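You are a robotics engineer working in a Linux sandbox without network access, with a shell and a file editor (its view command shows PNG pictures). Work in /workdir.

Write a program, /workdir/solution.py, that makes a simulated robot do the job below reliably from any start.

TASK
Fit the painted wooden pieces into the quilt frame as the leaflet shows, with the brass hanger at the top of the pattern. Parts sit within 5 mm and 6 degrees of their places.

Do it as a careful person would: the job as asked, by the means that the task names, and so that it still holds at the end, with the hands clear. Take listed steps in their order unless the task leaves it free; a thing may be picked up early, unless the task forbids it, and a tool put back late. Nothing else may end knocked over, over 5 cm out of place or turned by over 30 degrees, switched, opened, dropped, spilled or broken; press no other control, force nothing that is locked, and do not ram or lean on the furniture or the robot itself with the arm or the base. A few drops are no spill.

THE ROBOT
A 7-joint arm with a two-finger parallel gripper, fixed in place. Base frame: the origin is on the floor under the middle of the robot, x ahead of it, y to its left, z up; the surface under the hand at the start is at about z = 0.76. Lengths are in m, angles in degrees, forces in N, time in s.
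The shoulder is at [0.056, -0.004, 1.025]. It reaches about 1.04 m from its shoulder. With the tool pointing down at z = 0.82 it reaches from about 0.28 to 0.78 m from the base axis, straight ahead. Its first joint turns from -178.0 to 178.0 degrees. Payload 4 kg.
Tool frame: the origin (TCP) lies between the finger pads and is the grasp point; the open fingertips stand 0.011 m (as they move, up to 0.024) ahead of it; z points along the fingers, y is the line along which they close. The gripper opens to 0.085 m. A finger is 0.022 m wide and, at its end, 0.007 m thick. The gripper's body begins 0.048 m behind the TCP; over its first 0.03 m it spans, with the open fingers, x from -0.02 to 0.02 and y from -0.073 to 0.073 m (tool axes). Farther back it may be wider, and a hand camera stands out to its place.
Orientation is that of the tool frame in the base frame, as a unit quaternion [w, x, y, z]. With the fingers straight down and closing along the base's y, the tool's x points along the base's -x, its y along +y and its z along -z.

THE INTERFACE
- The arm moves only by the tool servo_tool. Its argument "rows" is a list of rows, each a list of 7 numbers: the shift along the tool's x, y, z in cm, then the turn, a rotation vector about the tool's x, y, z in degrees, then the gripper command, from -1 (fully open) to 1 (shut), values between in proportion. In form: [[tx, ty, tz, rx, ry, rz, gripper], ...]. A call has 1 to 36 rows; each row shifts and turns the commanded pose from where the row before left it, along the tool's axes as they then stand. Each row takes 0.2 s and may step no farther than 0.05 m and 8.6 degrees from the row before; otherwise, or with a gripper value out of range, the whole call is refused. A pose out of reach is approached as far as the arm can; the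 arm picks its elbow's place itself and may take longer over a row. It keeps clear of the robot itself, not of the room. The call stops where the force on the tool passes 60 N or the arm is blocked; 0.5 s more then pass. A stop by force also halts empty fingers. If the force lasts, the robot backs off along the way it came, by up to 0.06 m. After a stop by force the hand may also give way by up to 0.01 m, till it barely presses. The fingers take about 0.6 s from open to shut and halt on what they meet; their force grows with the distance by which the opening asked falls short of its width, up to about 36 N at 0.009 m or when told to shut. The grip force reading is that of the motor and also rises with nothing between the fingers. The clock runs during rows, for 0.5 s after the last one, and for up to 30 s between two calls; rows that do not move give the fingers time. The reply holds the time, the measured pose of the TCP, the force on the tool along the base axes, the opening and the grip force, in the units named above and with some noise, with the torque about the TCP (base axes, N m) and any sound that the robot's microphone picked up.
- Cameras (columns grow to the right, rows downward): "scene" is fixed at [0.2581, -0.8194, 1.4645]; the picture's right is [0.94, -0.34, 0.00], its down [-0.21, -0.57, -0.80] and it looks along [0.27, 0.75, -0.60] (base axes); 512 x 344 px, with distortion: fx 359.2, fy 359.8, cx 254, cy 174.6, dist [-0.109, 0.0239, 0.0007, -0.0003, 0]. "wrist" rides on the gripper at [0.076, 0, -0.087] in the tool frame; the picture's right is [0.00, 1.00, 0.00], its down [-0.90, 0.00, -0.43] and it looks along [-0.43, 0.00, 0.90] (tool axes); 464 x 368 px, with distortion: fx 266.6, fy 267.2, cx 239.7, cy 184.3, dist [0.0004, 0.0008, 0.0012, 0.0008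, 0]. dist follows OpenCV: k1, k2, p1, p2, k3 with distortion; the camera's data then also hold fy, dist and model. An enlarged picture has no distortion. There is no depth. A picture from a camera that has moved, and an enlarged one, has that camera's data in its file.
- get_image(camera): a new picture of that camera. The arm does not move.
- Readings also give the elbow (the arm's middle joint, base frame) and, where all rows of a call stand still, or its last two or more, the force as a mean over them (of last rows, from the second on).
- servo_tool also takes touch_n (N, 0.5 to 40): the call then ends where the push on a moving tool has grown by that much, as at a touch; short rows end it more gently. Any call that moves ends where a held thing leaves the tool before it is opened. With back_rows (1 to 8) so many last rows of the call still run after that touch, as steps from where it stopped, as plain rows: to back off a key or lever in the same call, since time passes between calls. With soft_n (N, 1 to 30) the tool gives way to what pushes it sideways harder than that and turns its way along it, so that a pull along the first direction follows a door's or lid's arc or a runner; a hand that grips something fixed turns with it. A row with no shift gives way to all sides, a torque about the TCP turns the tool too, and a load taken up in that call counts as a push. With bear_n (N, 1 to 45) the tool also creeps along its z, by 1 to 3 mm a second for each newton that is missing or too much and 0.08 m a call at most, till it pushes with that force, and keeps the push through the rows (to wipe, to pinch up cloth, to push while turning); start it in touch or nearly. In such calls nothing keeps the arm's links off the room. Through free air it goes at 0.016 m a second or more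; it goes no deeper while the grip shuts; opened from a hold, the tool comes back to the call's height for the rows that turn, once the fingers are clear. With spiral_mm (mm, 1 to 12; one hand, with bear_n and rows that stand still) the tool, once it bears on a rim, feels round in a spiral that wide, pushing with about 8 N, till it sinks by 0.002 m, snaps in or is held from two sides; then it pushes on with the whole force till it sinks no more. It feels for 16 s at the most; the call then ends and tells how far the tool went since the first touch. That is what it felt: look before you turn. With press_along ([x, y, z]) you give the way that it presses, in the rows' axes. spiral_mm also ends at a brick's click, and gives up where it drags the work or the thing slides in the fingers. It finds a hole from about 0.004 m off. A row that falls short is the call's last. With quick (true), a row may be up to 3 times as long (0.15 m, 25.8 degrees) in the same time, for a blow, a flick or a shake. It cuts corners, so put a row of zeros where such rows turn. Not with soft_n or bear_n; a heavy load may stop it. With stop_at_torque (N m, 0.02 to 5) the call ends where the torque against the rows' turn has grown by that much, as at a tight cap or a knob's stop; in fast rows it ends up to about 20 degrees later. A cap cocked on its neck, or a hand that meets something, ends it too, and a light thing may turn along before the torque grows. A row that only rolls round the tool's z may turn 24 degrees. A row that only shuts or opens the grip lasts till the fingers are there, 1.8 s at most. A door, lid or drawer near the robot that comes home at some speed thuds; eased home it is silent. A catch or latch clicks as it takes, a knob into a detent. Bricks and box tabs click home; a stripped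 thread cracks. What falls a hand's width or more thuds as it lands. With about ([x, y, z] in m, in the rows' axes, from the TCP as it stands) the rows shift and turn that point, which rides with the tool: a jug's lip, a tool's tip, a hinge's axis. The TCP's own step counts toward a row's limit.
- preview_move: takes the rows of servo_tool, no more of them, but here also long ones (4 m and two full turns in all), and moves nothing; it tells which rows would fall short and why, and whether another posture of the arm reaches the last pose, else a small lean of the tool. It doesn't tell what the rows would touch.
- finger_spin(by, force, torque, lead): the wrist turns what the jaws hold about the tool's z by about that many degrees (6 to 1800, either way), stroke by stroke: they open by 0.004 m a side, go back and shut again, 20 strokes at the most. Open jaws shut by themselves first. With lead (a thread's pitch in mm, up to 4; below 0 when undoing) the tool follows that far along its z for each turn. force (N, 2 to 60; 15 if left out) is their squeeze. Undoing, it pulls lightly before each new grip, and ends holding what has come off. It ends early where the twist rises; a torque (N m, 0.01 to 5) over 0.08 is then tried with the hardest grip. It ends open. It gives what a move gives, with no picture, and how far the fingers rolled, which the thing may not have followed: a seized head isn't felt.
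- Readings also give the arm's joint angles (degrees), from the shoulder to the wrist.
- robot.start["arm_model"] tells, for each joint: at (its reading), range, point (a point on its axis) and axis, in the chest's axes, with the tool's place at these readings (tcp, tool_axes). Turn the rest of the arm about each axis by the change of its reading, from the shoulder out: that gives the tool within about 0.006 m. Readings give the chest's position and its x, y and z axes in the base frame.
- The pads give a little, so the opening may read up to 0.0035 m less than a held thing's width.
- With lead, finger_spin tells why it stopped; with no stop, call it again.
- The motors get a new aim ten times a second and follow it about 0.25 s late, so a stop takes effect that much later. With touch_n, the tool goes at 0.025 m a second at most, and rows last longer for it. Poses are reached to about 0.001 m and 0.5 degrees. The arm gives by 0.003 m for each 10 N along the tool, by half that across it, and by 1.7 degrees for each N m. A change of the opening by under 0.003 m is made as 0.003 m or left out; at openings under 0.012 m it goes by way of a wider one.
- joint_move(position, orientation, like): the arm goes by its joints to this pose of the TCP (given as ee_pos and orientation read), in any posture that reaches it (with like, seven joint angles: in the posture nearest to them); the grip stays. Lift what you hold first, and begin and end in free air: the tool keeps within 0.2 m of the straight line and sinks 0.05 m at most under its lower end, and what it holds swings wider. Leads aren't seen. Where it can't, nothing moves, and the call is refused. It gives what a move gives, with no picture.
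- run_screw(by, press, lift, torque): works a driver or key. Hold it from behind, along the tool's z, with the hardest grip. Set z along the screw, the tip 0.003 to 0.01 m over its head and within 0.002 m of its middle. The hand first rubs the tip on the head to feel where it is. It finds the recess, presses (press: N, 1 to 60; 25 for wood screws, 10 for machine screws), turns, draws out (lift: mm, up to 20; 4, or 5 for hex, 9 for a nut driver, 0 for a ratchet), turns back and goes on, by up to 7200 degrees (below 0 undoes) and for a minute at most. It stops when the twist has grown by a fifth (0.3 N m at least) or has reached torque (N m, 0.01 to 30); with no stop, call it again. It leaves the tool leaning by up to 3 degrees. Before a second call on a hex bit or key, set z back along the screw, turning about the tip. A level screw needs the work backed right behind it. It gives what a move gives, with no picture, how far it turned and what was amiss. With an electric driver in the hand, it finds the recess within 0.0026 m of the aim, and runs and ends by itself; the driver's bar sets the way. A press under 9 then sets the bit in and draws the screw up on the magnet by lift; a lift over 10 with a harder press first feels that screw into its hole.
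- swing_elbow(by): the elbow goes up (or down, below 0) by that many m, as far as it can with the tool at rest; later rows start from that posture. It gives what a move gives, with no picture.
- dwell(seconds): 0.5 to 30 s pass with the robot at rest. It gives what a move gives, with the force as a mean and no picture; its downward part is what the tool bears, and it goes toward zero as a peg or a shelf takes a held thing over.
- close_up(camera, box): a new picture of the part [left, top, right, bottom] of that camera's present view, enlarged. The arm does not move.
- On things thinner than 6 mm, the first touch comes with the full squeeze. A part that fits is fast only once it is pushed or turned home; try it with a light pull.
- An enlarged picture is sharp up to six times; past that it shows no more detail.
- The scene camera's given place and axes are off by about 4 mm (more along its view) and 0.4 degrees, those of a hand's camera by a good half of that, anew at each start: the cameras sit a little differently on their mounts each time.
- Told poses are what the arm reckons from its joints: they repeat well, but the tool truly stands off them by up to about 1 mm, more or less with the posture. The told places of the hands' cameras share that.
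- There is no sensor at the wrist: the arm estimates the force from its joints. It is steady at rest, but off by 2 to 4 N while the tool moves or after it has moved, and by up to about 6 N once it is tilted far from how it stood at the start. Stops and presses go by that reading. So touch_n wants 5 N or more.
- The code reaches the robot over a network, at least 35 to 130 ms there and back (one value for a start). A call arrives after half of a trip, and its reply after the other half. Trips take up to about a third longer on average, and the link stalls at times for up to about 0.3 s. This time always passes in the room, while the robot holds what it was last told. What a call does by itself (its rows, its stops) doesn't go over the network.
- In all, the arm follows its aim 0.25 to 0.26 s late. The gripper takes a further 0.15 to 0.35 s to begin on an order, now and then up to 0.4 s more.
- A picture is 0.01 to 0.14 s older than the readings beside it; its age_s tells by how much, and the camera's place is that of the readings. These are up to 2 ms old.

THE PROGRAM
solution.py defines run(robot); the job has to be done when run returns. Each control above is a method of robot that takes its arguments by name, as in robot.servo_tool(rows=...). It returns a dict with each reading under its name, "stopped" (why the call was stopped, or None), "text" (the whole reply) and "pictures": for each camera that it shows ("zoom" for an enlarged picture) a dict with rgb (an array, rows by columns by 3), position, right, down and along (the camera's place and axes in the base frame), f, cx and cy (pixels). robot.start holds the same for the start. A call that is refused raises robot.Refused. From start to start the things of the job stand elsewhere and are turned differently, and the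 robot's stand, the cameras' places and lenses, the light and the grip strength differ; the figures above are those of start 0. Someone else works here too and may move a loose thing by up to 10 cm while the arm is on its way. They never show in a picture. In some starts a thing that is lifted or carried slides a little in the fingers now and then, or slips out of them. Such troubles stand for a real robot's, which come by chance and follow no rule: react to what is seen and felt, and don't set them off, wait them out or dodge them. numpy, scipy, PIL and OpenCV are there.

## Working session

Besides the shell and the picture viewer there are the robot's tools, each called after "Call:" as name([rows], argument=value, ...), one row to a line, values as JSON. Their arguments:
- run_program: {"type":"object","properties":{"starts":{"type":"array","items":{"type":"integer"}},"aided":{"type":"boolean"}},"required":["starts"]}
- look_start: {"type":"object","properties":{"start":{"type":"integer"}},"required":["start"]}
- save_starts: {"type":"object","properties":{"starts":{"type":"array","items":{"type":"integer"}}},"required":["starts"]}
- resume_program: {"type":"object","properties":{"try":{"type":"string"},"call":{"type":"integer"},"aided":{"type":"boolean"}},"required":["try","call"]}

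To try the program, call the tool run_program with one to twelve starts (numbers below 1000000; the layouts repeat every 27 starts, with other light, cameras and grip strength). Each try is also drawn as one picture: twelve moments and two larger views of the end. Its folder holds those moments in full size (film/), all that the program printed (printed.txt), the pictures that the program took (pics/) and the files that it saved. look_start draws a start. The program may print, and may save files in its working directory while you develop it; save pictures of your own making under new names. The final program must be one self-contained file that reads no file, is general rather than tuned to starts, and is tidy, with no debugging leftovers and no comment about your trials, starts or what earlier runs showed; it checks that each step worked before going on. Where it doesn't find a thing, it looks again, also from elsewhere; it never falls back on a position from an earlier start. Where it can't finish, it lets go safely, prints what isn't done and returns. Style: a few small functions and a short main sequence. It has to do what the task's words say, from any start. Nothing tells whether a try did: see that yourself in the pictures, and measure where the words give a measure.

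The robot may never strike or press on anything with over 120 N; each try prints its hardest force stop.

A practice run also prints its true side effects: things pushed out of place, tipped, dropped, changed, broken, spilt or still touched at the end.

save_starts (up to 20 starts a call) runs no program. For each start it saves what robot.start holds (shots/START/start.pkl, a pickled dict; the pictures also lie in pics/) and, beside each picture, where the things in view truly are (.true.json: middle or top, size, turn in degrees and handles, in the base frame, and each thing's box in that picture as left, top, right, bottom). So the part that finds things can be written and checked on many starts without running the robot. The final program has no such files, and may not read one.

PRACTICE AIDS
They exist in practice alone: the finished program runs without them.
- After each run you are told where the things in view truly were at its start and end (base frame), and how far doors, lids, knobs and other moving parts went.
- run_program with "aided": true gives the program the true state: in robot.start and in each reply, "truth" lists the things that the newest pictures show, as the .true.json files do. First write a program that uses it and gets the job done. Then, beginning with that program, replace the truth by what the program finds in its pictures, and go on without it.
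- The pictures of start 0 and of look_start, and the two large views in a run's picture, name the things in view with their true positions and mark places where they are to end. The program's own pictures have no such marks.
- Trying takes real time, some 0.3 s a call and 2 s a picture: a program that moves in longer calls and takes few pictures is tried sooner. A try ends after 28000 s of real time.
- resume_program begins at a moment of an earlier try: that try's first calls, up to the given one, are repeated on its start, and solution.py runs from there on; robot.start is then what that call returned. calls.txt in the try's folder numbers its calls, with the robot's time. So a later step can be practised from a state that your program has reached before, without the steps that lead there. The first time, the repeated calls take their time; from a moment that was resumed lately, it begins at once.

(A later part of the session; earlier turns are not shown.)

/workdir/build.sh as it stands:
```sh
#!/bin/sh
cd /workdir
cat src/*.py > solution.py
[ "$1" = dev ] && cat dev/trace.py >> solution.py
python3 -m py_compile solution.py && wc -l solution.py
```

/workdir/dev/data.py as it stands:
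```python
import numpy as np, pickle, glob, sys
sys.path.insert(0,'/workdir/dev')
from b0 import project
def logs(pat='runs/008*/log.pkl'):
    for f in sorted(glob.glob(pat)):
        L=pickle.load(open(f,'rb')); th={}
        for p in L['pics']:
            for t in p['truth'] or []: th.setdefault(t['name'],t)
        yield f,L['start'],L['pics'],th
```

```bash
cd /workdir && cat src/6_plan.py src/8_main.py
```

```text
# ---------------------------------------------------------------- planning

CRUISE_Z, APPROACH, HOP = DESK_Z + 0.09, 0.045, 0.012
EYE, SIGHT = np.array([0.076, 0, -0.087]), np.array([-0.24, 0, 0.97])

# `tool` is where the hand grips and `held` how the piece then sits in it. A plan's action is
# "seat", "lay" or "drag"; the latter two leave the piece at the pose `end`.
Grip = namedtuple("Grip", "tool held width opening")
Plan = namedtuple("Plan", "action grip end")


def clearance(tools, boxes, obstacles):
    return gaps([box for tool in tools for box in moved(tool, boxes)], obstacles).min()


def route(arm, scene, goal, boxes, without=None):
    """Waypoints to the goal: up into free air, across, and down; the roomiest of a few."""
    obstacles = scene.obstacles(without)

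    def rate(waypoints):
        poses = [p for a, b in zip(waypoints, waypoints[1:]) for p in arm.line(a, b, 0.012, 5)]
        room = clearance(poses, boxes, obstacles) if all(map(arm.reaches, poses[1:])) else -1
        return min(room, 0.012), -len(poses)

    def exits(tool):
        ways = []
        for back, height, pull in itertools.product((0, 0.06), (0, 0.06, 0.13), (0, 0.07)):
            first = arm.drawn_in(backed(tool, back)) if back else tool
            rise = max(CRUISE_Z + height - min(map(underside, moved(first, boxes))), 0)
            way = [tool, first, arm.drawn_in(shifted(first, UP * rise - pull * scene.board[:3, 0]))]
            ways.append((rate(way[0 if back else 1:]), way))
        return sorted(ways, key=lambda way: way[0], reverse=True)

    best = ((-2, 0), None)
    for (rate1, out), (rate2, back) in itertools.product(exits(arm.aim)[:6], exits(goal)[:6]):
        bound = min(rate1[0], rate2[0])
        if bound > best[0][0] + 0.001:
            best = max(best, ((min(bound, rate([out[-1], back[-1]])[0]), 0), out + back[::-1]), key=lambda b: b[0])
    if best[0][0] < min(clearance([arm.aim], boxes, obstacles), 0) - 0.002:
        raise Trouble("there is no free way for the hand")
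    return [b for a, b in zip(best[1], best[1][1:]) if max(distance(a, b)) > 1e-4]


def lookout(arm, scene, points, reach, side=0, twist=0):
    """A pose from which the camera has a free view of the points, leaning to one side if it can."""
    middle, obstacles, hand = np.mean(points, 0), scene.obstacles(margin=0.02), hand_boxes(WIDEST)
    outward, best = heading(middle - arm.shoulder), (-1, None)
    for lean, aside, turned, extra in sorted(
            itertools.product((10, 0, 20, 30, 40, 50), (0, -12, 12, -24, 24), (0, -30, 30, -60, 60), (0, 0.05)),
            key=lambda c: abs(c[0] - 8) + 2 * abs(c[1]) + abs(c[2]) / 3 + 500 * c[3]):
        rotation = pointing(outward + twist + turned, turn("z", outward) @ np.radians([side + aside, -lean, 0]))
        tool = pose(middle - rotation @ (EYE + (reach + extra) * SIGHT), rotation)
        if arm.reaches(tool) and clearance([tool], hand, obstacles) > 0.005:
            seen = 1 - hidden(np.array(points), apply(tool, EYE), scene.fixtures()).mean()
            best = max(best, (seen, tool), key=lambda b: b[0])
            if seen == 1:
                break
    if best[1] is None:
        raise Trouble("the camera can't be brought there")
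    return best[1]


def grips(arm, piece, obstacles, depths, pitches, rolls=(0,), yaws=(0,), shifts=(0,), axes=range(3)):
    """Grips that the arm reaches without touching anything, the plainest first.

    The hand may pitch about the line that it closes along. It may also roll or yaw against the
    piece, which the closing pads then square up."""
    top = abs(piece.pose[2, :3]).argmax()
    up, options = np.eye(3)[top] * np.sign(piece.pose[2, top]), []
    for axis, flip, pitch, roll, yaw, shift in itertools.product(axes, (1, -1), pitches, rolls, yaws, shifts):
        if axis == top:
            continue
        across = np.eye(3)[axis] * flip
        along, askew = np.cross(up, across), turn(up, yaw) @ turn(np.cross(up, across), roll)
        opening = 2 * abs(askew @ across) @ piece.half + 0.013
        if opening > WIDEST + 0.0065 or yaw and abs(along) @ piece.half > 0.03:
            continue
        rotation = turn(across, pitch) @ np.array([along, across, -up]).T
        lean, _, twist = arm.attitude(piece.pose @ pose(rotation=askew @ rotation))
        cost = (abs(pitch) / 2 + np.degrees(np.linalg.norm(lean)) / 2 + 1.5 * abs(roll) + 0.6 * abs(yaw)
                + 40 * abs(shift) + abs(twist) / 12 + 200 * opening)
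        tip = shift * (abs(along) @ piece.half) * along + up * (piece.half[top] + PAD_HALF * abs(rotation[:, 0] @ up))
        options.append((cost, askew, rotation, tip, roll, 2 * piece.half[axis], min(opening, WIDEST)))
    for _, askew, rotation, tip, roll, width, opening in sorted(options, key=lambda o: o[0]):
        hand, fingers = hand_boxes(opening), hand_boxes(width)[:4]
        for depth in (d for d in depths if d - width / 2 * abs(np.sin(np.radians(roll))) > 0.0045):
            relative = backed(pose(tip - depth * up, rotation), tip_ahead(width))
            tool = piece.pose @ pose(rotation=askew) @ relative
            way = [tool, shifted(tool, UP * HOP), backed(tool, APPROACH / 2), backed(tool, APPROACH)]
            if not all(map(arm.reaches, way)) or clearance(way, hand[6:], obstacles) < -0.004:
                break
            if min(clearance(way, hand, obstacles), clearance([tool], fingers, obstacles)) >= 0:
                yield Grip(tool, inverse(relative), width, opening)
                break


def seatings(arm, scene, piece, held):
    """Poses of the held piece at its place that the arm reaches, rolled a little if need be."""
    found = []
    for roll, symmetry in itertools.product((0, 2, -2, 4, -4, 6, -6), piece.symmetries()):
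        seat = scene.frame @ piece.place @ pose(UP * piece.half[1] * abs(np.radians(roll)), turn("x", roll))
        tool = seat @ symmetry @ inverse(held)
        square = not piece.outward.any() or abs(tool[:3, 1] @ seat[:3, 1]) > 0.9
        if square and tool[2, 2] < -0.9 and all(arm.reaches(shifted(tool, UP * h)) for h in (0, 0.04)):
            if clearance([tool], hand_boxes(0.04), grown(scene.fixtures(), 0.01)) > 0:
                found.append((10 * abs(roll) + abs(arm.attitude(tool)[2]) / 10, seat, held @ inverse(symmetry)))
    return [(seat, held) for _, seat, held in sorted(found, key=lambda f: f[0])]


def plan_into_frame(arm, scene, piece, obstacles):
    if abs(piece.pose[2, 2]) > np.cos(np.radians(2)):
        depth = scene.standing_out(piece) - 0.0006
        axes = [axis for axis in (0, 1) if piece.half[axis] == piece.half[1]]
        for grip in grips(arm, piece, obstacles, [depth], (0, 6, -6, 12, -12), axes=axes):
            if seatings(arm, scene, piece, grip.held):
                return Plan("seat", grip, None)
    return None


def free_spots(scene, piece):
    """Points on the board, those with the most room around them first."""
    points = ground_grid(scene.board, (-0.09, 0.091), (-0.33, 0.34), 0.03, BOARD_Z + 0.005).reshape(-1, 3)
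    room = gaps([Box(pose(p), np.zeros(3)) for p in points], scene.solids(piece)[2:], far=0.09).min(1)
    room -= 0.15 * abs(apply(inverse(scene.board), points)[:, 0])
    return points[np.argsort(-room)[:8]]


def laying(arm, scene, piece, grip, rotations, spots):
    """Where on the board the held piece can be let go in one of these attitudes, turned as suits."""
    hand, options = hand_boxes(min(grip.width + 0.008, WIDEST)), []
    obstacles, others = scene.obstacles(piece, 0.015), scene.solids(piece)[2:]
    for rank, rotation in enumerate(rotations):
        rest = resting(piece.half, (0, 0), rotation, BOARD_Z)
        tool = rest @ inverse(grip.held)
        drop = max(BOARD_Z + 0.002 - min(map(underside, moved(tool, hand + hand_boxes(grip.width)))), 0)
        if tool[2, 2] > -np.cos(np.radians(58)) or drop > 0.007:
            continue
        for (order, spot), yaw in itertools.product(enumerate(spots), range(0, 360, 15)):
            release = pose([*spot[:2], drop], turn("z", yaw)) @ rest
            if arm.reaches(release @ inverse(grip.held)):
                twist = arm.attitude(release @ inverse(grip.held))[2]
                options.append((rank + order / 4 + abs(twist) / 60, release))
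    for _, release in sorted(options, key=lambda o: o[0]):
        box, tool = Box(release, piece.half), release @ inverse(grip.held)
        way = [tool, shifted(tool, UP * APPROACH), backed(tool, APPROACH)]
        on_board = (abs(apply(inverse(scene.board), corners(box))[:, :2]) < BOARD_HALF[:2] - 0.02).all()
        if on_board and gaps([box], others).min() > 0.028 and all(map(arm.reaches, way)):
            if clearance(way, hand, obstacles[:2] + grown(obstacles[2:], 0.008)) >= 0:
                return release
    return None


def plan_onto_board(arm, scene, piece, obstacles, upright):
    """Lay the piece on the board: as it lies, or turned so far that it comes to rest upright."""
    level, top = levelled(piece.pose[:3, :3])[0], abs(piece.pose[2, :3]).argmax()
    rotations, spots = [level], free_spots(scene, piece)
    if upright and top != 2:
        least = np.degrees(np.arctan2(piece.half[2], piece.half[top])) + 11
        rotations = [turn(level[:, 1 - top], way * a) @ level for a in (90, 80, 70, 60, 55, 50.5)
                     for way in (1, -1) if a >= least]
    depths = np.arange(min(2 * piece.half[top] - 0.0025, 0.022), 0.005, -0.002)
    pitches = [0] + [way * a for a in (8, 16, 25, 35, 45, 55) for way in (1, -1)]
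    if len(rotations) > 1 and 2 * piece.half[1 - top] > WIDEST:
        depths, pitches = [0.007], pitches[:5]
    tried = {}
    for grip in grips(arm, piece, obstacles, depths, pitches, (0, 6, -6, 12, -12, 18, -18),
                      (0, 15, -15, 30, -30), (0, 0.3, -0.3)):
        key = (grip.held.round(3) + 0).tobytes()
        if key not in tried:
            tried[key] = laying(arm, scene, piece, grip, rotations, spots)
        if tried[key] is not None:
            return Plan("lay", grip, tried[key])
    return None


def plan_drag(arm, scene, piece, obstacles):
    """Press on a piece that can't be gripped where it is, and slide it toward open room."""
    outward, solids = heading(piece.pose[:3, 3] - arm.shoulder), scene.solids(piece)
    hand, top = hand_boxes(0), np.array([*piece.pose[:2, 3], corners(piece.box)[:, 2].max()])

    def merit(shift):
        column = Box(shifted(piece.pose, shift + UP * 0.05), piece.half + abs(piece.pose[2, :3]) * 0.05)
        beyond_reach = max(np.linalg.norm((column.pose[:3, 3] - arm.shoulder)[:2]) - 0.7, 0)
        elbow_room = gaps([Box(shifted(piece.pose, shift), piece.half)], solids[2:], far=0.025).min()
        return gaps([column], scene.fixtures(), far=0.08).min() - beyond_reach + 1.5 * elbow_room

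    shifts = [turn("z", outward + a) @ [d, 0, 0] for a in range(90, 271, 15) for d in (0.015, 0.03, 0.045)]
    shifts = [s for s in shifts if merit(s) > merit(0 * s) - 0.01 and gaps(
        [Box(shifted(piece.pose, s * t + UP * 0.003), piece.half) for t in (0.3, 0.6, 1)], solids).min() > 0]
    for shift, lean, aside, twist in itertools.product(
            sorted(shifts, key=merit, reverse=True)[:4], (0, 15, 30, 45, 55), (0, 30, -30, 60, -60),
            (0, 45, -45, 90, -90, 130, -130)):
        rotation = pointing(outward + twist, turn("z", outward + aside) @ np.radians([0, -lean, 0]))
        tips = np.vstack([corners(box) for box in moved(pose(rotation=rotation), hand[:2])])
        tool = pose(top - tips[tips[:, 2] < tips[:, 2].min() + 0.002].mean(0), rotation)
        way = [backed(tool, APPROACH), shifted(tool, UP * HOP), tool, shifted(tool, shift),
               backed(shifted(tool, shift), APPROACH)]
        if all(map(arm.reaches, way)) and clearance(way, hand, obstacles) >= 0:
            return Plan("drag", Grip(tool, inverse(tool) @ piece.pose, 0, 0), shifted(piece.pose, shift))
    return None


def plan_step(arm, scene, piece, seating=True, loose=True):
    """The next thing to do with a piece: seat it, else stand it upright, else fetch or drag it."""
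    plan = seating and plan_into_frame(arm, scene, piece, scene.obstacles(piece, 0.010, loose))
    for margin in (0.012, 0.005):
        obstacles = scene.obstacles(piece, margin, loose)
        plan = plan or plan_onto_board(arm, scene, piece, obstacles, upright=True)
        if not plan and abs(piece.pose[2, :3]).argmax() != 2:
            plan = plan_onto_board(arm, scene, piece, obstacles, upright=False)
    return plan or None


def in_the_way(arm, scene, piece):
    """The loose piece, if any, that keeps the hand from gripping this one."""
    plan, others = plan_step(arm, scene, piece, loose=False), scene.loose(piece)
    if plan and others:
        way = [backed(plan.grip.tool, d) for d in (0, APPROACH / 2, APPROACH)]
        return min(others, key=lambda other: clearance(way, hand_boxes(plan.grip.opening), [other.box]))
    return None


# ---------------------------------------------------------------- the job

def carry_out(arm, scene, piece, plan, views):
    if plan.action == "drag":
        return drag(arm, scene, piece, plan.grip, plan.end, views)
    pick_up(arm, scene, piece, plan.grip, views)
    return seat_piece(arm, scene, piece) if plan.action == "seat" else lay_down(arm, scene, plan.grip, plan.end)


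def advance(arm, scene, piece, seating=True, depth=0):
    """Take the piece one step toward its place, or first move another that is in the way."""
    views = locate(arm, scene, piece)
    if seating and misfit(scene, piece, piece.pose) < 0.0035 and is_home(views, scene, piece):
        return
    home = [Box(scene.frame @ piece.place @ pose(UP * 0.02), piece.half + 0.02)]
    other = next((p for p in scene.loose(piece) if seating and gaps(home, [p.box]).min() < 0), None)
    plan = None if other else plan_step(arm, scene, piece, seating)
    other = other or (None if plan or depth > 1 else in_the_way(arm, scene, piece))
    if other:
        return advance(arm, scene, other, False, depth + 1)
    plan = plan or plan_drag(arm, scene, piece, scene.obstacles(piece, 0.008))
    if not plan:
        raise Trouble("there is no room to grip it")
    carry_out(arm, scene, piece, plan, views)


def put_in(arm, scene, piece):
    troubles = 0
    for _ in range(14):
        try:
            advance(arm, scene, piece)
        except Trouble as trouble:
            print(f"{piece.name}: {trouble}")
            troubles += 1
            recover(arm, scene)
            if troubles % 2 == 0:
                survey(arm, scene)
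        if piece.seated:
            return True
    return False


def run(robot):
    arm = Arm(robot)
    scene = Scene(spot_board(View(robot.start["pictures"]["scene"])))
    arm.unwind()
    survey(arm, scene)
    for piece in scene.pieces:
        if not put_in(arm, scene, piece):
            break
    look_at(arm, scene, [scene.frame[:3, 3]], 0.34)
    missing = [piece.name for piece in scene.pieces if not piece.seated]
    print("Not in place: " + ", ".join(missing) if missing else "All pieces are in place.")
```

```bash
cd /workdir && cat src/7_act.py dev/trace.py dev/lib.py dev/t_plan.py dev/t_near.py
```

```text
# ---------------------------------------------------------------- looking

FAINT, FOUND, SURE = 0.15, 0.3, 0.5


def travel(arm, scene, goal):
    piece, held = arm.load or (None, None)
    boxes = hand_boxes(arm.opening) + ([Box(held, piece.half)] if piece else [])
    for waypoint in route(arm, scene, goal, boxes, piece):
        arm.move(waypoint)


def look_at(arm, scene, points, reach, **slant):
    travel(arm, scene, lookout(arm, scene, points, reach, **slant))
    arm.open_to(WIDEST)
    return arm.view()


def look_over_desk(arm, scene, side=0):
    columns = (-0.36, -0.12, 0.12, 0.36)
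    spots = [(-0.11, y) for y in columns] + [(0.10, y) for y in columns[::-1]]
    return [look_at(arm, scene, [apply(scene.board, [x, y, 0])], 0.34, side=side) for x, y in spots]


def find_frame(arm, scene, views):
    """Find the frame in these views, look at it from three sides, and calibrate the camera on it."""
    frame, score = spot_frame(views, scene.board)
    if score < FAINT:
        raise Trouble("the frame isn't to be seen")
    scene.move_frame(frame)
    close = [look_at(arm, scene, [frame[:3, 3]], 0.27, twist=twist) for twist in (85, 0, -85)]
    arm.mount = calibrate(close, frame)
    for view in views + close:
        view.camera = view.told @ arm.mount
    scene.move_frame(max(((fit_frame(close, scene)[0] @ pose(rotation=turn("z", a))) for a in (0, 90, 180, 270)),
                         key=lambda f: brass_beyond(close, f)))


def find_pieces(views, scene):
    """Give each loose piece the best of its matches that no other piece has a better claim to."""
    area = ground_grid(scene.board, (-0.33, 0.28), (-0.58, 0.58), 0.003, BOARD_Z + 0.01)
    wanted = [piece for piece in scene.pieces if not piece.seated]
    for piece in wanted:
        piece.pose = None
    matches = [(score, piece, p) for piece in wanted for p, score in search_piece(views, piece, scene, area)]
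    for piece in wanted:
        piece.matches = [p for score, owner, p in matches if owner is piece and score > FAINT / 2]
    for score, piece, p in sorted(matches, key=lambda m: -m[0]):
        if piece.pose is None and score > FAINT and gaps([Box(p, piece.half)], scene.solids()).min() > -0.006:
            piece.pose = p


def survey(arm, scene, side=0):
    views = look_over_desk(arm, scene, side)
    scene.board = fit_board(views, scene.board)
    arm.balance = white_balance(views, scene.board)
    for view in views:
        view.balance = arm.balance
    find_frame(arm, scene, views)
    scene.board = fit_board(views, scene.board)
    scene.leaflet = fit_leaflet(views, scene.board)
    find_pieces(views, scene)


def look_closely(arm, scene, piece):
    """Two views of where the piece is thought to be; None unless it is found there or nearby."""
    for _ in range(3):
        views = [look_at(arm, scene, corners(piece.box), 0.22, side=side) for side in (-16, 16)]
        found, score = refit_piece(views, piece, scene)
        if score < SURE:
            area = ground_grid(pose(piece.pose[:3, 3]), (-0.2, 0.2), (-0.2, 0.2), 0.003, BOARD_Z + 0.01)
            found, score = max([(found, score)] + search_piece(views, piece, scene, area), key=lambda f: f[1])
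        if score < FAINT:
            break
        shift, piece.pose = distance(piece.pose, found)[0], found
        if shift < 0.03:
            return views if score > FOUND else None
    return None


def locate(arm, scene, piece):
    """Find the piece where it was last seen, or else where a new survey suggests."""
    for side in (None, 14, -14):
        if side:
            survey(arm, scene, side)
        for guess in [p for p in [piece.pose, *piece.matches[:3]] if p is not None]:
            piece.pose = guess
            views = look_closely(arm, scene, piece)
            if views:
                piece.matches = []
                return views
        piece.pose = None
    raise Trouble("it isn't to be seen")


def misfit(scene, piece, found):
    """How far the worst corner of the piece is from its place in the frame."""
    home = corners(Box(scene.frame @ piece.place, piece.half))
    return min(np.linalg.norm(corners(Box(found @ s, piece.half)) - home, axis=1).max() for s in piece.symmetries())


def look_at_frame(arm, scene, rotation):
    """A view of the whole frame with the hand turned as given; the frame's pose is brought up to date."""
    rotation = pointing(heading(rotation[:, 0]))
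    travel(arm, scene, arm.drawn_in(pose(scene.frame[:3, 3] + rotation @ [0.025, 0, -0.118], rotation)))
    view, (piece, held) = arm.view(), arm.load or (None, None)
    frame, score = fit_frame([view], scene, [Box(arm.tool @ held, piece.half)] if piece else [])
    if score < FOUND:
        raise Trouble("the frame isn't where it was")
    scene.move_frame(frame)
    return view


def is_home(views, scene, piece):
    """Whether the piece is seen lying in its place. If so, it counts as seated from now on."""
    found, score = refit_piece(views, piece, scene)
    piece.seated = score > FAINT and misfit(scene, piece, found) < 0.0035
    piece.pose = scene.frame @ piece.place if piece.seated else found
    return piece.seated


# ---------------------------------------------------------------- handling

def approach(arm, scene, piece, grip, views):
    """Bring the hand before the piece and look once more. Gives the grip's pose as now seen."""
    start = backed(grip.tool, APPROACH)
    travel(arm, scene, backed(grip.tool, APPROACH))
    arm.open_to(grip.opening)
    view = arm.view()
    alone, score = fit_piece([view], piece, [piece.pose], scene)
    found, _ = fit_piece(views + [view], piece, [piece.pose], scene)
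    if score < FAINT or distance(alone, piece.pose)[0] > 0.006 or distance(found, piece.pose)[1] > 6:
        raise Trouble("it no longer lies where it was seen")
    tool, piece.pose = found @ inverse(piece.pose) @ grip.tool, found
    arm.move(backed(tool, APPROACH * 0.7))
    return tool


def pick_up(arm, scene, piece, grip, views):
    arm.open_to(grip.opening)
    tool = approach(arm, scene, piece, grip, views)
    if arm.feel(tool, 9, 0.005) and distance(arm.tool, tool)[0] > 0.002:
        raise Trouble("the fingers met something on the way down")
    held = pose((inverse(arm.tool) @ tool)[:3, 3] * [1, 0, 1]) @ grip.held
    arm.open_to(0)
    if abs(arm.opening - grip.width) > 0.003:
        arm.open_to(grip.opening)
        raise Trouble("the fingers didn't close on its faces")
    arm.load = piece, held
    arm.move(shifted(arm.aim, UP * HOP), 0.004)


def let_go(arm, leave):
    piece, held = arm.load
    piece.pose, arm.load = arm.tool @ held, None
    arm.open_to(arm.opening + 0.008)
    arm.feel(shifted(arm.aim, leave * 0.3), 15, 0.005)
    arm.move(shifted(arm.aim, leave * 0.7), 0.015)


def lay_down(arm, scene, grip, end):
    piece, tool = arm.load[0], end @ inverse(grip.held)
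    travel(arm, scene, shifted(tool, UP * APPROACH))
    arm.move(shifted(tool, UP * 0.015), 0.015)
    arm.feel(tool, 8)
    let_go(arm, -APPROACH * tool[:3, 2])
    piece.pose = resting(piece.half, piece.pose[:3, 3], levelled(piece.pose[:3, :3])[0], BOARD_Z)


def drag(arm, scene, piece, grip, end, views):
    shift = end[:3, 3] - piece.pose[:3, 3]
    arm.open_to(0)
    tool = approach(arm, scene, piece, grip, views)
    arm.feel(shifted(tool, UP * 0.004), 8, 0.005)
    arm.feel(shifted(tool, -UP * 0.002), 8, 0.001)
    arm.feel(shifted(tool, shift - UP * 0.002), 15)
    piece.pose = shifted(piece.pose, (arm.tool - tool)[:3, 3] * [1, 1, 0])
    arm.feel(shifted(arm.aim, UP * 0.008), 15)
    arm.move(backed(arm.aim, APPROACH), 0.015)


def way_in(arm, scene, piece, seat, attempt):
    """The piece's poses from over its place to home: one end dips in and is slid up to the wall
    there, the other end follows, and the piece is slid outward against its neighbour."""
    def end(way):
        wall = scene.wall(piece, apply(piece.place, [way * (piece.half[0] + CELL / 3), 0, 0]))
        nearness = -np.linalg.norm(apply(seat, [way * 0.01, 0, 0]) - arm.shoulder)
        return wall, nearness * (-1) ** attempt, way

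    (low, _, _), (high, _, lead) = sorted(map(end, (1, -1)))
    nose = piece.half * [lead, 0, -1]
    beyond = TRAY_HALF - abs(apply(piece.place, nose) @ piece.place[:3, 0])
    slack = beyond - round(beyond / CELL) * (CELL - PLAY)
    tilt = np.degrees(max(0.006 - high + low, 0) / (2 * piece.half[0]))
    back, flush, tilt = (-0.0025, slack + 0.0006, tilt) if tilt < 5 else (0, 0, 0)
    inward, snug = (-0.0025, 0.0008) if piece.outward.any() else (0, 0)
    steps = [(back, inward, high + 0.006, tilt), (back, inward, high - 0.0045, tilt),
             (flush, inward, high - 0.0045, tilt), (flush, inward, high - 0.005, 0),
             (0.8 * flush, inward, 0.0003, 0), (0.7 * flush, snug, 0.0003, 0)]
    return [seat @ pose((lead * x, y, z)) @ turned_about(nose, turn("y", lead * a)) for x, y, z, a in steps]


def lower_into_place(arm, poses):
    """Take the tool through the poses by feel. If the piece catches on the way, lift it out again."""
    arm.move(shifted(poses[0], UP * 0.006))
    arm.move(poses[0], 0.006)
    for tool in poses[1:]:
        arm.feel(tool, 14, 0.002)
        if arm.tool[2, 3] - tool[2, 3] > 0.0022:
            arm.feel(shifted(arm.aim, UP * (poses[0][2, 3] - arm.aim[2, 3])), 25, 0.005)
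            return False
    return True


def seat_piece(arm, scene, piece):
    """Put the held piece into its place, and tell whether it is then seen there."""
    for attempt in range(3):
        options = seatings(arm, scene, piece, arm.load[1])
        if not options:
            raise Trouble("its place can't be reached with this grip")
        view = look_at_frame(arm, scene, (options[0][0] @ inverse(options[0][1]))[:3, :3])
        held, score = fit_held(view, piece, arm.tool, options[0][1])
        arm.load = piece, held
        if score < FAINT or distance(held, options[0][1])[1] > 10:
            raise Trouble("it has slid in the fingers")
        seat = scene.frame @ inverse(scene.frame) @ options[0][0]
        options = seatings(arm, scene, piece, held)
        if not options:
            raise Trouble("its place can't be reached with this grip")
        seat, held = options[0]
        if lower_into_place(arm, [p @ inverse(held) for p in way_in(arm, scene, piece, seat, attempt)]):
            let_go(arm, UP * 0.035)
            return is_home([look_at_frame(arm, scene, arm.aim[:3, :3])], scene, piece)
    raise Trouble("it keeps catching at its place")


def recover(arm, scene):
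    """Get the hand empty and into free air after trouble."""
    if arm.load and arm.opening < 0.008:
        piece, held = arm.load
        fallen, arm.load = arm.tool @ held, None
        piece.pose = resting(piece.half, fallen[:3, 3], levelled(fallen[:3, :3])[0], scene.support(fallen[:3, 3]))
    if arm.load:
        piece, held = arm.load
        grip = Grip(arm.tool, held, arm.opening, arm.opening)
        end = laying(arm, scene, piece, grip, [levelled((arm.tool @ held)[:3, :3])[0]], free_spots(scene, piece))
        if end is not None:
            lay_down(arm, scene, grip, end)
        else:
            arm.feel(shifted(arm.aim, UP * (DESK_Z - underside(Box(arm.tool @ held, piece.half)))), 8, 0.005)
            let_go(arm, UP * 0.035)
    elif min(map(underside, moved(arm.tool, hand_boxes(arm.opening)))) < CRUISE_Z - 0.02:
        arm.feel(arm.drawn_in(backed(arm.aim, APPROACH)), 20, 0.005)




# ======== development tracer ========
import pickle as _pk, time as _tm, traceback as _tb, copy as _cp
_S=dict(truth={},rec=[],n=0,t=0,npic=0)
def _P(*a): print(f"[{_S['n']:3d} {_S['t']:4.0f}s]",*a,file=_S['out'],flush=True)
class _Rec:
    def __init__(s,r):
        s._r=r; s.start=r.start; s.Refused=r.Refused
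        for t in r.start.get('truth') or []: _S['truth'][t['name']]=t
    def __getattr__(s,n):
        def f(**k):
            r=getattr(s._r,n)(**k); _S['n']+=1; _S['t']=r.get('time_s',_S['t'])
            for t in r.get('truth') or []: _S['truth'][t['name']]=t
            q={a:b for a,b in r.items() if a!='pictures'}
            q['pictures']={c:{**p,'rgb':cv2.imencode('.png',p['rgb'])[1]} for c,p in (r.get('pictures') or {}).items()}
            _S['rec'].append((n,k,q))
            if r.get('stopped'): _P('   STOP',r['stopped'][:110],r.get('force'))
            if 'sound' in r.get('text','').lower(): _P('   SOUND',[l for l in r['text'].split('\n') if 'sound' in l.lower()])
            return r
        return f
def _err(p,P):
    t=_S['truth'].get(p.name)
    if P is None or t is None: return ''
    d=(P[:3,3]-t['centre'])*1e3; tl=np.degrees(np.arccos(min(1,abs(P[2,2])))); tt=min(t['tilt'],180-t['tilt'])
    per=90 if p.half[0]<.015 else 180; dy=(heading(P[:3,0])-t['yaw']+per/2)%per-per/2
    return f"err{d.round(1)} yaw{dy:.1f} tilt {tl:.1f}/{tt}"+(' BAD' if abs(d).max()>3 or abs(tl-tt)>5 else '')
def _wrap(name,after):
    f=globals()[name]
    def g(*a,**k):
        t0=_tm.process_time(); r=f(*a,**k); m=after(r,*a,**k)
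        if m: _P(m,f'({_tm.process_time()-t0:.1f}s)' if _tm.process_time()-t0>2 else '')
        return r
    globals()[name]=g
def _tell(arm,p,plan):
    if not plan: return f'PLAN {p.name}: none'
    g=plan.grip; s=f'PLAN {p.name}: {plan.action} w{g.width*1e3:.0f} lean{np.degrees(np.linalg.norm(arm.attitude(g.tool)[0])):.0f} mis{distance(p.pose,g.tool@g.held)[1]:.0f} tw{arm.attitude(g.tool)[2]:.0f}'
    if plan.action=='lay': s+=f' -> lean{np.degrees(np.linalg.norm(arm.attitude(plan.end@inverse(g.held))[0])):.0f} left{np.degrees(np.arccos(min(1,abs(plan.end[2,2])))):.0f}'
    if plan.action=='drag': s+=f' by {(plan.end-p.pose)[:3,3]*1e3}'
    return s
_wrap('plan_step',lambda r,arm,sc,p,*a,**k:_tell(arm,p,r))
_wrap('plan_drag',lambda r,arm,sc,p,*a,**k:_tell(arm,p,r))
_wrap('refit_piece',lambda r,v,p,sc:f'  refit {p.name} x{len(v)} {r[1]:.2f} {_err(p,r[0])} misfit {min(99,misfit(sc,p,r[0])*1e3):.1f}')
_wrap('search_piece',lambda r,v,p,sc,ar:(f'  search {p.name} '+' '.join(f'{s:.2f}' for _,s in r)+' '+(_err(p,r[0][0]) if r else '')))
_wrap('fit_frame',lambda r,v,sc,*a:f'  frame {r[1]:.2f} moved {(inverse(sc.frame)@r[0])[:2,3]*1e3} {heading((inverse(sc.frame)@r[0])[:,0]):.2f}')
_wrap('fit_held',lambda r,v,p,tool,held:f'  held {r[1]:.2f} change {(r[0]-held)[:3,3]*1e3} {np.degrees(rotation_vector(r[0][:3,:3]@held[:3,:3].T))} {_err(p,tool@r[0])}')
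_wrap('calibrate',lambda r,*a:f'  mount {r[:3,3]*1e3} {np.degrees(rotation_vector(r[:3,:3]))}')
_wrap('white_balance',lambda r,*a:f'  balance {(r*BOARD_GREY).round(3).tolist()}')
_wrap('fit_leaflet',lambda r,v,b:f"  leaflet {apply(inverse(b),r[:3,3])*1e3} err {(r[:3,3]-_S['truth'].get('leaflet',{'centre':r[:3,3]})['centre'])*1e3}")
_wrap('approach',lambda r,arm,sc,p,g,v:f'  approach corr {(r-g.tool)[:3,3]*1e3} {_err(p,p.pose)} j {np.round(arm.reply["joint angles"]).astype(int).tolist()}')
_wrap('find_pieces',lambda r,v,sc:'  unassigned/bad: '+str([p.name for p in sc.pieces if not p.seated and (p.pose is None or 'BAD' in _err(p,p.pose))]))
def _lower(arm,poses,f=lower_into_place):
    feel=arm.feel; notes=[]
    def g(t,*a):
        r=feel(t,*a); notes.append(f"{(inverse(t)@arm.tool)[:3,3].round(4)*1e3}F{np.linalg.norm(arm.reply['force']):.0f}"); return r
    arm.feel=g
    try: r=f(arm,poses)
    finally: del arm.feel
    _P('  insert',r,*notes); return r
lower_into_place=_lower
_run=run
def run(robot):
    global print
    np.set_printoptions(precision=1,suppress=True,linewidth=200)
    _S['out']=open('out.txt','w'); import builtins
    def print(*a,**k):
        if k.get('file'): return builtins.print(*a,**k)
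        _P('>>>',*a)
    try: _run(_Rec(robot))
    except Exception: _P('CRASH',_tb.format_exc())
    _pk.dump((robot.start,_S['rec']),open('rec.pkl','wb'))
import sys,glob,time
sys.path.insert(0,'/workdir/dev')
from data import logs,pickle
for _f in sorted(glob.glob('/workdir/src/[1-8]*.py')): exec(compile(open(_f).read(),_f,'exec'))
def mkview(p,**k): return View(p,moved(pose(*p['tool']),hand_boxes(p['width'])),**k)
def draw(v,boxes,k=2,cols=None):
    im=cv2.resize(v.rgb[...,::-1],None,fx=k,fy=k,interpolation=cv2.INTER_CUBIC)
    for n,b in enumerate(boxes):
        e=box_edges(b.half,0,.004); to=apply(inverse(b.pose),v.camera[:3,3])-e.points
        vis=((to*e.face1).sum(1)>0)|((to*e.face2).sum(1)>0)
        for u in (v.project(apply(b.pose,e.points[vis]))+.5)*k-.5:
            if abs(u).max()<5000: cv2.circle(im,tuple(np.round(u).astype(int).tolist()),1,(0,255,0) if cols is None else cols[n],-1)
    return im
def grid(ims,n,path='/workdir/v/m.png'):
    ims=list(ims)+[ims[0]*0]*(-len(ims)%n)
    cv2.imwrite(path,np.vstack([np.hstack(ims[i:i+n]) for i in range(0,len(ims),n)]))
np.set_printoptions(precision=2,suppress=True,linewidth=170)
from t_near import *
import types
S0=pickle.load(open('/workdir/shots/0/start.pkl','rb'))
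def make(i):
    B,th=layouts()[i]; sc=Scene(B); sc.frame=B@pose([-.009,.17,FLOOR_Z-BOARD_Z])
    if 'leaflet' in th: sc.leaflet=pose(th['leaflet']['centre'],turn('z',wrap(th['leaflet']['yaw']+90))@turn('y',-54))
    else: sc.leaflet=B@pose([.275,.105,.1205],turn('y',-54))
    for p in sc.pieces:
        t=th[p.name]; tilt=min(t['tilt'],180-t['tilt']); c=np.array(t['centre'])
        best=None
        for ax in 'xy':
          for s in (1,-1):
            for dy in (0,90) if p.half[0]<.015 else (0,):
                R=turn('z',t['yaw']+dy)@turn(ax,s*tilt); P=pose(c,R); b=Box(P,p.half)
                e=abs(underside(b)-t['foot_top_z'][0])+max(0,-gaps([b],sc.ground()).min())
                if best is None or e<best[0]-1e-6: best=(e,P)
        p.pose=best[1]
        if tilt in(0,90): p.pose=resting(p.half,c,p.pose[:3,:3],DESK_Z if t['foot_top_z'][0]<.766 else BOARD_Z)
    arm=Arm(types.SimpleNamespace(start=S0)); return arm,sc
def tell(arm,p,plan):
    g=plan.grip; lean=np.degrees(np.linalg.norm(arm.attitude(g.tool)[0])); mis=distance(p.pose,g.tool@g.held)[1]
    s=f'w{g.width*1e3:.0f} lean{lean:.0f} mis{mis:.0f} tw{arm.attitude(g.tool)[2]:.0f}'
    if plan.action=="lay":
        t=plan.end@inverse(g.held); s+=f' -> lean{np.degrees(np.linalg.norm(arm.attitude(t)[0])):.0f} left{levelled(plan.end[:3,:3])[1]:.0f}/{np.degrees(np.arccos(min(1,abs(plan.end[2,2])))):.0f} drop{(underside(Box(plan.end,p.half))-BOARD_Z)*1e3:.0f}'
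    return s
def simulate(arm,sc,name,routes=False):
    for p in sc.pieces:
        for step in range(4):
            t0=time.time(); plan=plan_step(arm,sc,p) or plan_drag(arm,sc,p,sc.obstacles(p,.008)); dt=time.time()-t0
            if plan is None: print(name,p.name,'NO PLAN',round(dt,1),apply(inverse(sc.board),p.pose[:3,3])*1e3,levelled(p.pose[:3,:3])[1]); break
            if plan.action=="seat": break
            print(name,p.name,tell(arm,p,plan),f'{dt:.1f}s')
            r=plan.end[:3,:3]
            if plan.action=='drag': print('    drag',(plan.end-p.pose)[:3,3]@sc.board[:3,:3]*1e3); p.pose=plan.end; continue
            if abs(p.pose[2,:3]).argmax()!=2 and abs(r[2,2])>.5: r=rotation_from(swing(r[:,2]*np.sign(r[2,2]),UP))@r
            p.pose=resting(p.half,plan.end[:3,3],r,BOARD_Z)
        p.pose=sc.frame@p.place; p.seated=True
if __name__=='__main__':
    for i in map(int,sys.argv[1:]): simulate(*make(i),i)
from lib import *
import json,os
def load(i):
    th={}
    for c in ('scene','wrist'):
        for t in json.load(open(f'/workdir/shots/{i}/pics/000_{c}.true.json'))['things']: th[t['name']]=t
    return th
def board_of(th):
    b=th['grey project board']; return pose([*b['centre'][:2],BOARD_Z],turn('z',wrap(b['yaw']+90,180)))
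def layouts():
    if os.path.exists('/workdir/dev/layouts.pkl'): return pickle.load(open('/workdir/dev/layouts.pkl','rb'))
    extra={int(f.split('start')[1].split('/')[0]):th for f,s,L,th in logs('/workdir/runs/008*/log.pkl')}
    out=[]
    for i in range(27):
        th={**extra.get(i,{}),**load(i)}
        if 'grey project board' in th: B=board_of(th)
        else: B=spot_board(View(pickle.load(open(f'/workdir/shots/{i}/start.pkl','rb'))['pictures']['scene']))
        out.append((B,th))
    pickle.dump(out,open('/workdir/dev/layouts.pkl','wb')); return out
if __name__=='__main__':
  for i,(B,th) in enumerate(layouts()):
    Bi=inverse(B); s=''
    for n,*_ in LEAFLET:
        t=th[n]; c=apply(Bi,t['centre']); 
        if c[0]>.085 or abs(c[1])>.47: s+=' | %s %.0f,%.0f y%.0f r%.2f'%(n.replace(' strip','').replace(' center block',''),c[0]*1e3,c[1]*1e3,wrap(t['yaw']-heading(B[:,0]),180),np.hypot(t['centre'][0]-.06,t['centre'][1]))
    print(i,'' if 'grey project board' in th else '~',s)
  for i,(B,th) in enumerate(layouts()):
    print(i,' '.join('%s %s %s y%.0f'%(n[5:],(apply(inverse(B),th[n]['centre'])*1e3).round().astype(int),th[n]['size'],wrap(th[n]['yaw']-heading(B[:,0]),180)) for n in ('coin sorter','coin tube rack') if n in th)) if 'coin tube rack' in th else 0
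```

View /workdir/start0/pics/000_scene.png

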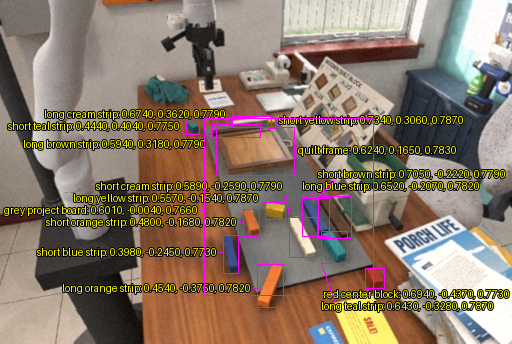

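```bash
cd /workdir && ./build.sh dev
```

```text
1404 solution.py
```

Call:
run_program(starts=[0], aided=true)

```text
start 0: the program ran to its end; ended at 2613 s after 1623 calls; force stops 0; side effects: none; picture: runs/013_start0/film.png
truly, at the start (base frame, m): red center block middle [0.694, -0.437, 0.773], turned -9.0 degrees; short yellow strip middle [0.734, 0.306, 0.787], turned -5.0 degrees; long yellow strip middle [0.557, -0.154, 0.787], turned 143.0 degrees; short teal strip middle [0.444, 0.404, 0.775], turned -76.0 degrees; long teal strip middle [0.643, -0.328, 0.787], turned -90.0 degrees; short orange strip middle [0.48, -0.168, 0.782], turned -95.0 degrees; long orange strip middle [0.454, -0.375, 0.782], turned -131.0 degrees; short blue strip middle [0.398, -0.245, 0.773], turned 83.0 degrees; long blue strip middle [0.652, -0.207, 0.782], turned -95.0 degrees; short cream strip middle [0.589, -0.259, 0.779], turned -95.0 degrees; long cream strip middle [0.674, 0.362, 0.779], turned -5.0 degrees; short brown strip middle [0.705, -0.222, 0.779], turned -95.0 degrees; long brown strip middle [0.594, 0.318, 0.779], turned -5.0 degrees; grey project board middle [0.601, -0.004, 0.766], turned -95.0 degrees; quilt frame middle [0.624, 0.165, 0.783], turned -95.0 degrees
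truly, at the end (base frame, m): red center block middle [0.694, -0.437, 0.773], turned -9.0 degrees; short yellow strip middle [0.734, 0.306, 0.787], turned -5.0 degrees; long yellow strip middle [0.557, -0.154, 0.787], turned 143.0 degrees; short teal strip middle [0.444, 0.404, 0.775], turned -76.0 degrees; long teal strip middle [0.643, -0.328, 0.787], turned -90.0 degrees; short orange strip middle [0.48, -0.168, 0.782], turned -95.0 degrees; long orange strip middle [0.454, -0.375, 0.782], turned -131.0 degrees; short blue strip middle [0.398, -0.245, 0.773], turned 83.0 degrees; long blue strip middle [0.652, -0.207, 0.782], turned -95.0 degrees; short cream strip middle [0.589, -0.259, 0.779], turned -95.0 degrees; long cream strip middle [0.673, 0.362, 0.779], turned -5.0 degrees; short brown strip middle [0.705, -0.222, 0.779], turned -95.0 degrees; long brown strip middle [0.614, 0.244, 0.796], turned -5.0 degrees; quilt frame middle [0.624, 0.165, 0.783], turned -95.0 degrees; grey project board middle [0.601, -0.004, 0.766], turned -95.0 degrees; leaflet middle [0.892, 0.112, 0.893], turned -92.0 degrees
truly, parts that move: coin tube rack slides from 0 (shut) to 40 (open) mm: -0 at the start, -0 to -0 on the way, -0 at the end; stapler arm turns from 0 (shut) to 12 (open) degrees: -0 at the start, -0 to -0 on the way, -0 at the end; coin sorter crank turns from 0 (shut) to 360 (open) degrees: -0 at the start, -0 to -0 on the way, -0 at the end
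```

```bash
cd /workdir && wc -l runs/013_start0/out.txt && head -70 runs/013_start0/out.txt | cut -c1-220
```

```text
1138 runs/013_start0/out.txt
[ 19   31s]   balance [1.023, 1.002, 0.976] 
[ 25   43s]   mount [ 0.9  0.5 -1. ] [ 0.  0. -0.] 
[ 25   43s]   frame 0.66 moved [-0.  -0.8] -0.05 
[ 25   43s]   frame 0.66 moved [-0.  -0.8] -0.05 
[ 25   43s]   frame 0.66 moved [-0.  -0.8] -0.05 
[ 25   43s]   frame 0.66 moved [-0.  -0.8] -0.05 
[ 25   43s]   leaflet [281.8 140.9 120.5] err [ 1.8  0.3 -0.5] 
[ 25   43s]   search long brown strip 0.55 0.30 0.29 0.21 0.20 err[-0.4 -0.4 -0.8] yaw0.2 tilt 1.1/0 
[ 25   43s]   search short brown strip 0.58 0.33 0.26 0.23 0.16 err[-0.6 -0.1 -0. ] yaw0.1 tilt 0.0/0 
[ 25   43s]   search long cream strip 0.70 0.30 0.28 0.25 0.23 err[-0.3  0.2 -0. ] yaw0.2 tilt 0.0/0 
[ 25   43s]   search short cream strip 0.56 0.33 0.32 0.27 0.16 err[-0.7 -0.4  2.5] yaw0.3 tilt 16.9/0 BAD 
[ 25   43s]   search long blue strip 0.60 0.58 0.51 0.20 0.20 err[-1.2 -0.3  1.5] yaw0.2 tilt 8.2/0 BAD 
[ 25   43s]   search short blue strip 0.48 0.29 0.28 0.26 0.19 err[-0.1 -0.7 -0.1] yaw0.1 tilt 90.0/90 
[ 25   43s]   search long orange strip 0.70 0.67 0.29 0.28 0.25 err[-0.2 -0.2  0.5] yaw0.2 tilt 0.0/0 
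[ 25   43s]   search short orange strip 0.72 0.72 0.43 0.43 0.21 err[ 0.4 -0.7  0.5] yaw-0.0 tilt 0.0/0 
[ 25   43s]   search long teal strip 0.33 0.20 0.18 0.18 0.14 err[-1.   0.2  1.9] yaw-0.3 tilt 7.4/0 BAD 
[ 25   43s]   search short teal strip 0.36 0.24 0.22 0.16 0.12 err[-2.3  0.  -2.1] yaw0.2 tilt 90.0/0 BAD 
[ 25   43s]   search long yellow strip 0.71 0.71 0.28 0.25 0.24 err[-0.2  0.   0.5] yaw0.6 tilt 0.0/0 
[ 25   43s]   search short yellow strip 0.49 0.30 0.28 0.19 0.12 err[-0.2 -0.1  0.5] yaw-0.4 tilt 0.0/0 
[ 25   43s]   search red center block 0.58 0.56 0.34 0.21 0.13 err[ 0.1 -1.2 -0.1] yaw-0.1 tilt 85.7/90 
[ 25   43s]   unassigned/bad: ['short cream strip', 'long blue strip', 'long teal strip', 'short teal strip'] (9.8s)
[ 29   60s]   refit long brown strip x2 0.28 err[ 0.8 -0.5 -0. ] yaw0.2 tilt 0.0/0 misfit 78.0 
[ 29   60s]   search long brown strip 0.28 0.27 0.18 0.15 0.14 err[ 0.8 -0.5 -0. ] yaw0.2 tilt 0.0/0 
[ 33   64s]   refit long brown strip x2 0.35 err[ 0.5 -0.5 -0. ] yaw0.2 tilt 0.0/0 misfit 78.0 
[ 33   64s]   search long brown strip 0.35 0.26 0.19 0.15 0.15 err[ 0.5 -0.5 -0. ] yaw0.2 tilt 0.0/0 
[ 33   64s] PLAN long brown strip: seat w26 lean0 mis0 tw-36 
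[ 38   71s]   approach corr [ 0.1  0.  -0. ] err[ 0.6 -0.5 -0. ] yaw0.2 tilt 0.0/0 j [30, 53, -2, 62, 2, 65, -36] 
[ 44   79s]   frame 0.76 moved [-0.3 -0.1] 0.03 
[ 44   79s]   held 0.74 change [0.1 0.2 2.9] [ 0.  -0.4 -0.1] err[ 0.5 -1.  -1.5] yaw0.3 tilt 0.1/0 
[ 51   87s]   insert True [-0.  -0.   0.1]F1 [ 1.1  0.2 -0. ]F2 [ 0.8 -0.  -0.5]F4 [ 0.6 -0.1 -0.9]F4 [0.3 0.9 0.4]F5
[ 57   94s]   frame 0.34 moved [0.1 0.1] 0.02 
[ 57   94s]   refit long brown strip x1 0.36 err[ 1.7 -5.9 16.7] yaw-0.5 tilt 5.2/0 BAD misfit 23.5 
[ 62  100s]   refit long brown strip x2 0.20 err[2.7 0.  2.6] yaw-0.2 tilt 5.7/0 BAD misfit 7.2 
[ 62  100s]   search long brown strip 0.16 0.15 0.14 0.12 0.09 err[-101.4  -94.1   11.8] yaw-89.7 tilt 90.0/0 BAD 
[ 78  121s]   balance [1.025, 1.002, 0.973] 
[ 84  134s]   mount [ 0.9  0.6 -1.1] [0. 0. 0.] 
[ 84  134s]   frame 0.33 moved [-0.3  0.3] 0.11 
[ 84  134s]   frame 0.33 moved [-0.3  0.3] 0.11 
[ 84  134s]   frame 0.33 moved [-0.3  0.3] 0.11 
[ 84  134s]   frame 0.33 moved [-0.3  0.3] 0.11 
[ 84  134s]   leaflet [281.7 143.6 120.5] err [ 2.1  3.4 -0.5] 
[ 84  134s]   search long brown strip 0.30 0.30 0.24 0.19 0.17 err[  89.4 -479.   -17. ] yaw-89.8 tilt 0.0/0 BAD 
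[ 84  134s]   search short brown strip 0.42 0.42 0.42 0.18 0.17 err[-0.6  0.1 -0. ] yaw0.1 tilt 0.0/0 
[ 84  134s]   search long cream strip 0.56 0.48 0.27 0.27 0.25 err[ 0.7  1.5 -0.6] yaw0.5 tilt 9.7/0 BAD 
[ 84  134s]   search short cream strip 0.46 0.31 0.28 0.16 0.16 err[-0.7  0.1  1.4] yaw0.1 tilt 11.8/0 BAD 
[ 84  134s]   search long blue strip 0.70 0.70 0.70 0.20 0.16 err[-0.6 -0.4  0.5] yaw0.1 tilt 0.0/0 
[ 84  134s]   search short blue strip 0.43 0.32 0.31 0.31 0.20 err[-0.4 -1.1 -0.2] yaw0.2 tilt 90.0/90 
[ 84  134s]   search long orange strip 0.74 0.30 0.30 0.28 0.22 err[-0.5 -0.5  0.5] yaw0.4 tilt 0.0/0 
[ 84  134s]   search short orange strip 0.80 0.80 0.42 0.42 0.29 err[ 0.4 -0.7  0.5] yaw0.3 tilt 0.0/0 
[ 84  134s]   search long teal strip 0.41 0.21 0.19 0.18 0.18 err[-0.5 -0.2  1.8] yaw0.2 tilt 5.0/0 
[ 84  134s]   search short teal strip 0.39 0.39 0.29 0.23 0.17 err[0.2 0.4 0.5] yaw-0.9 tilt 0.0/0 
[ 84  134s]   search long yellow strip 0.73 0.73 0.25 0.25 0.20 err[-0.3 -0.1  0.5] yaw0.7 tilt 0.0/0 
[ 84  134s]   search short yellow strip 0.57 0.30 0.29 0.24 0.13 err[-0.6  0.9 -0.1] yaw2.3 tilt 5.5/0 BAD 
[ 84  134s]   search red center block 0.51 0.46 0.34 0.21 0.20 err[-0.9  0.1 11.6] yaw-0.6 tilt 32.2/90 BAD 
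[ 84  134s]   unassigned/bad: ['long brown strip', 'long cream strip', 'short cream strip', 'short yellow strip', 'red center block'] (8.5s)
[ 88  148s]   refit long brown strip x2 0.21 err[170.1 -62.8 -15.2] yaw-87.9 tilt 10.4/0 BAD misfit 99.0 
[ 88  148s]   search long brown strip 0.21 0.20 0.20 0.18 0.16 err[171.9 -40.3 -29. ] yaw-87.2 tilt 0.0/0 BAD 
[ 92  154s]   refit long brown strip x2 0.00 err[  89.2 -479.3  -17. ] yaw-89.7 tilt 0.0/0 BAD misfit 99.0 
[ 92  154s]   search long brown strip 0.08 0.00 0.00 0.00 0.00 err[  89.8 -496.2   -1. ] yaw-89.9 tilt 70.4/0 BAD 
[ 96  158s]   refit long brown strip x2 0.00 err[  89.2 -479.2  -17. ] yaw-89.8 tilt 0.0/0 BAD misfit 99.0 
[ 96  158s]   search long brown strip 0.13 0.01 0.00 0.00 0.00 err[ 119.2 -591.5  -15.9] yaw-89.8 tilt 64.3/0 BAD 
[100  163s]   refit long brown strip x2 0.00 err[  91.6 -453.2  -17. ] yaw-89.9 tilt 0.0/0 BAD misfit 99.0 
[100  163s]   search long brown strip 0.13 0.00 0.00 0.00 0.00 err[  95.3 -434.     4. ] yaw-89.7 tilt 71.6/0 BAD 
[116  182s]   balance [1.022, 1.002, 0.976] 
[122  195s]   mount [ 0.9  0.6 -1. ] [0. 0. 0.] 
[122  195s]   frame 0.35 moved [ 0.2 -0. ] 0.00 
[122  195s]   frame 0.35 moved [ 0.2 -0. ] 0.00 
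[122  195s]   frame 0.35 moved [ 0.2 -0. ] 0.00 
[122  195s]   frame 0.35 moved [ 0.2 -0. ] 0.00 
[122  195s]   leaflet [282.1 139.3 120.5] err [ 1.6 -1.4 -0.5] 
```

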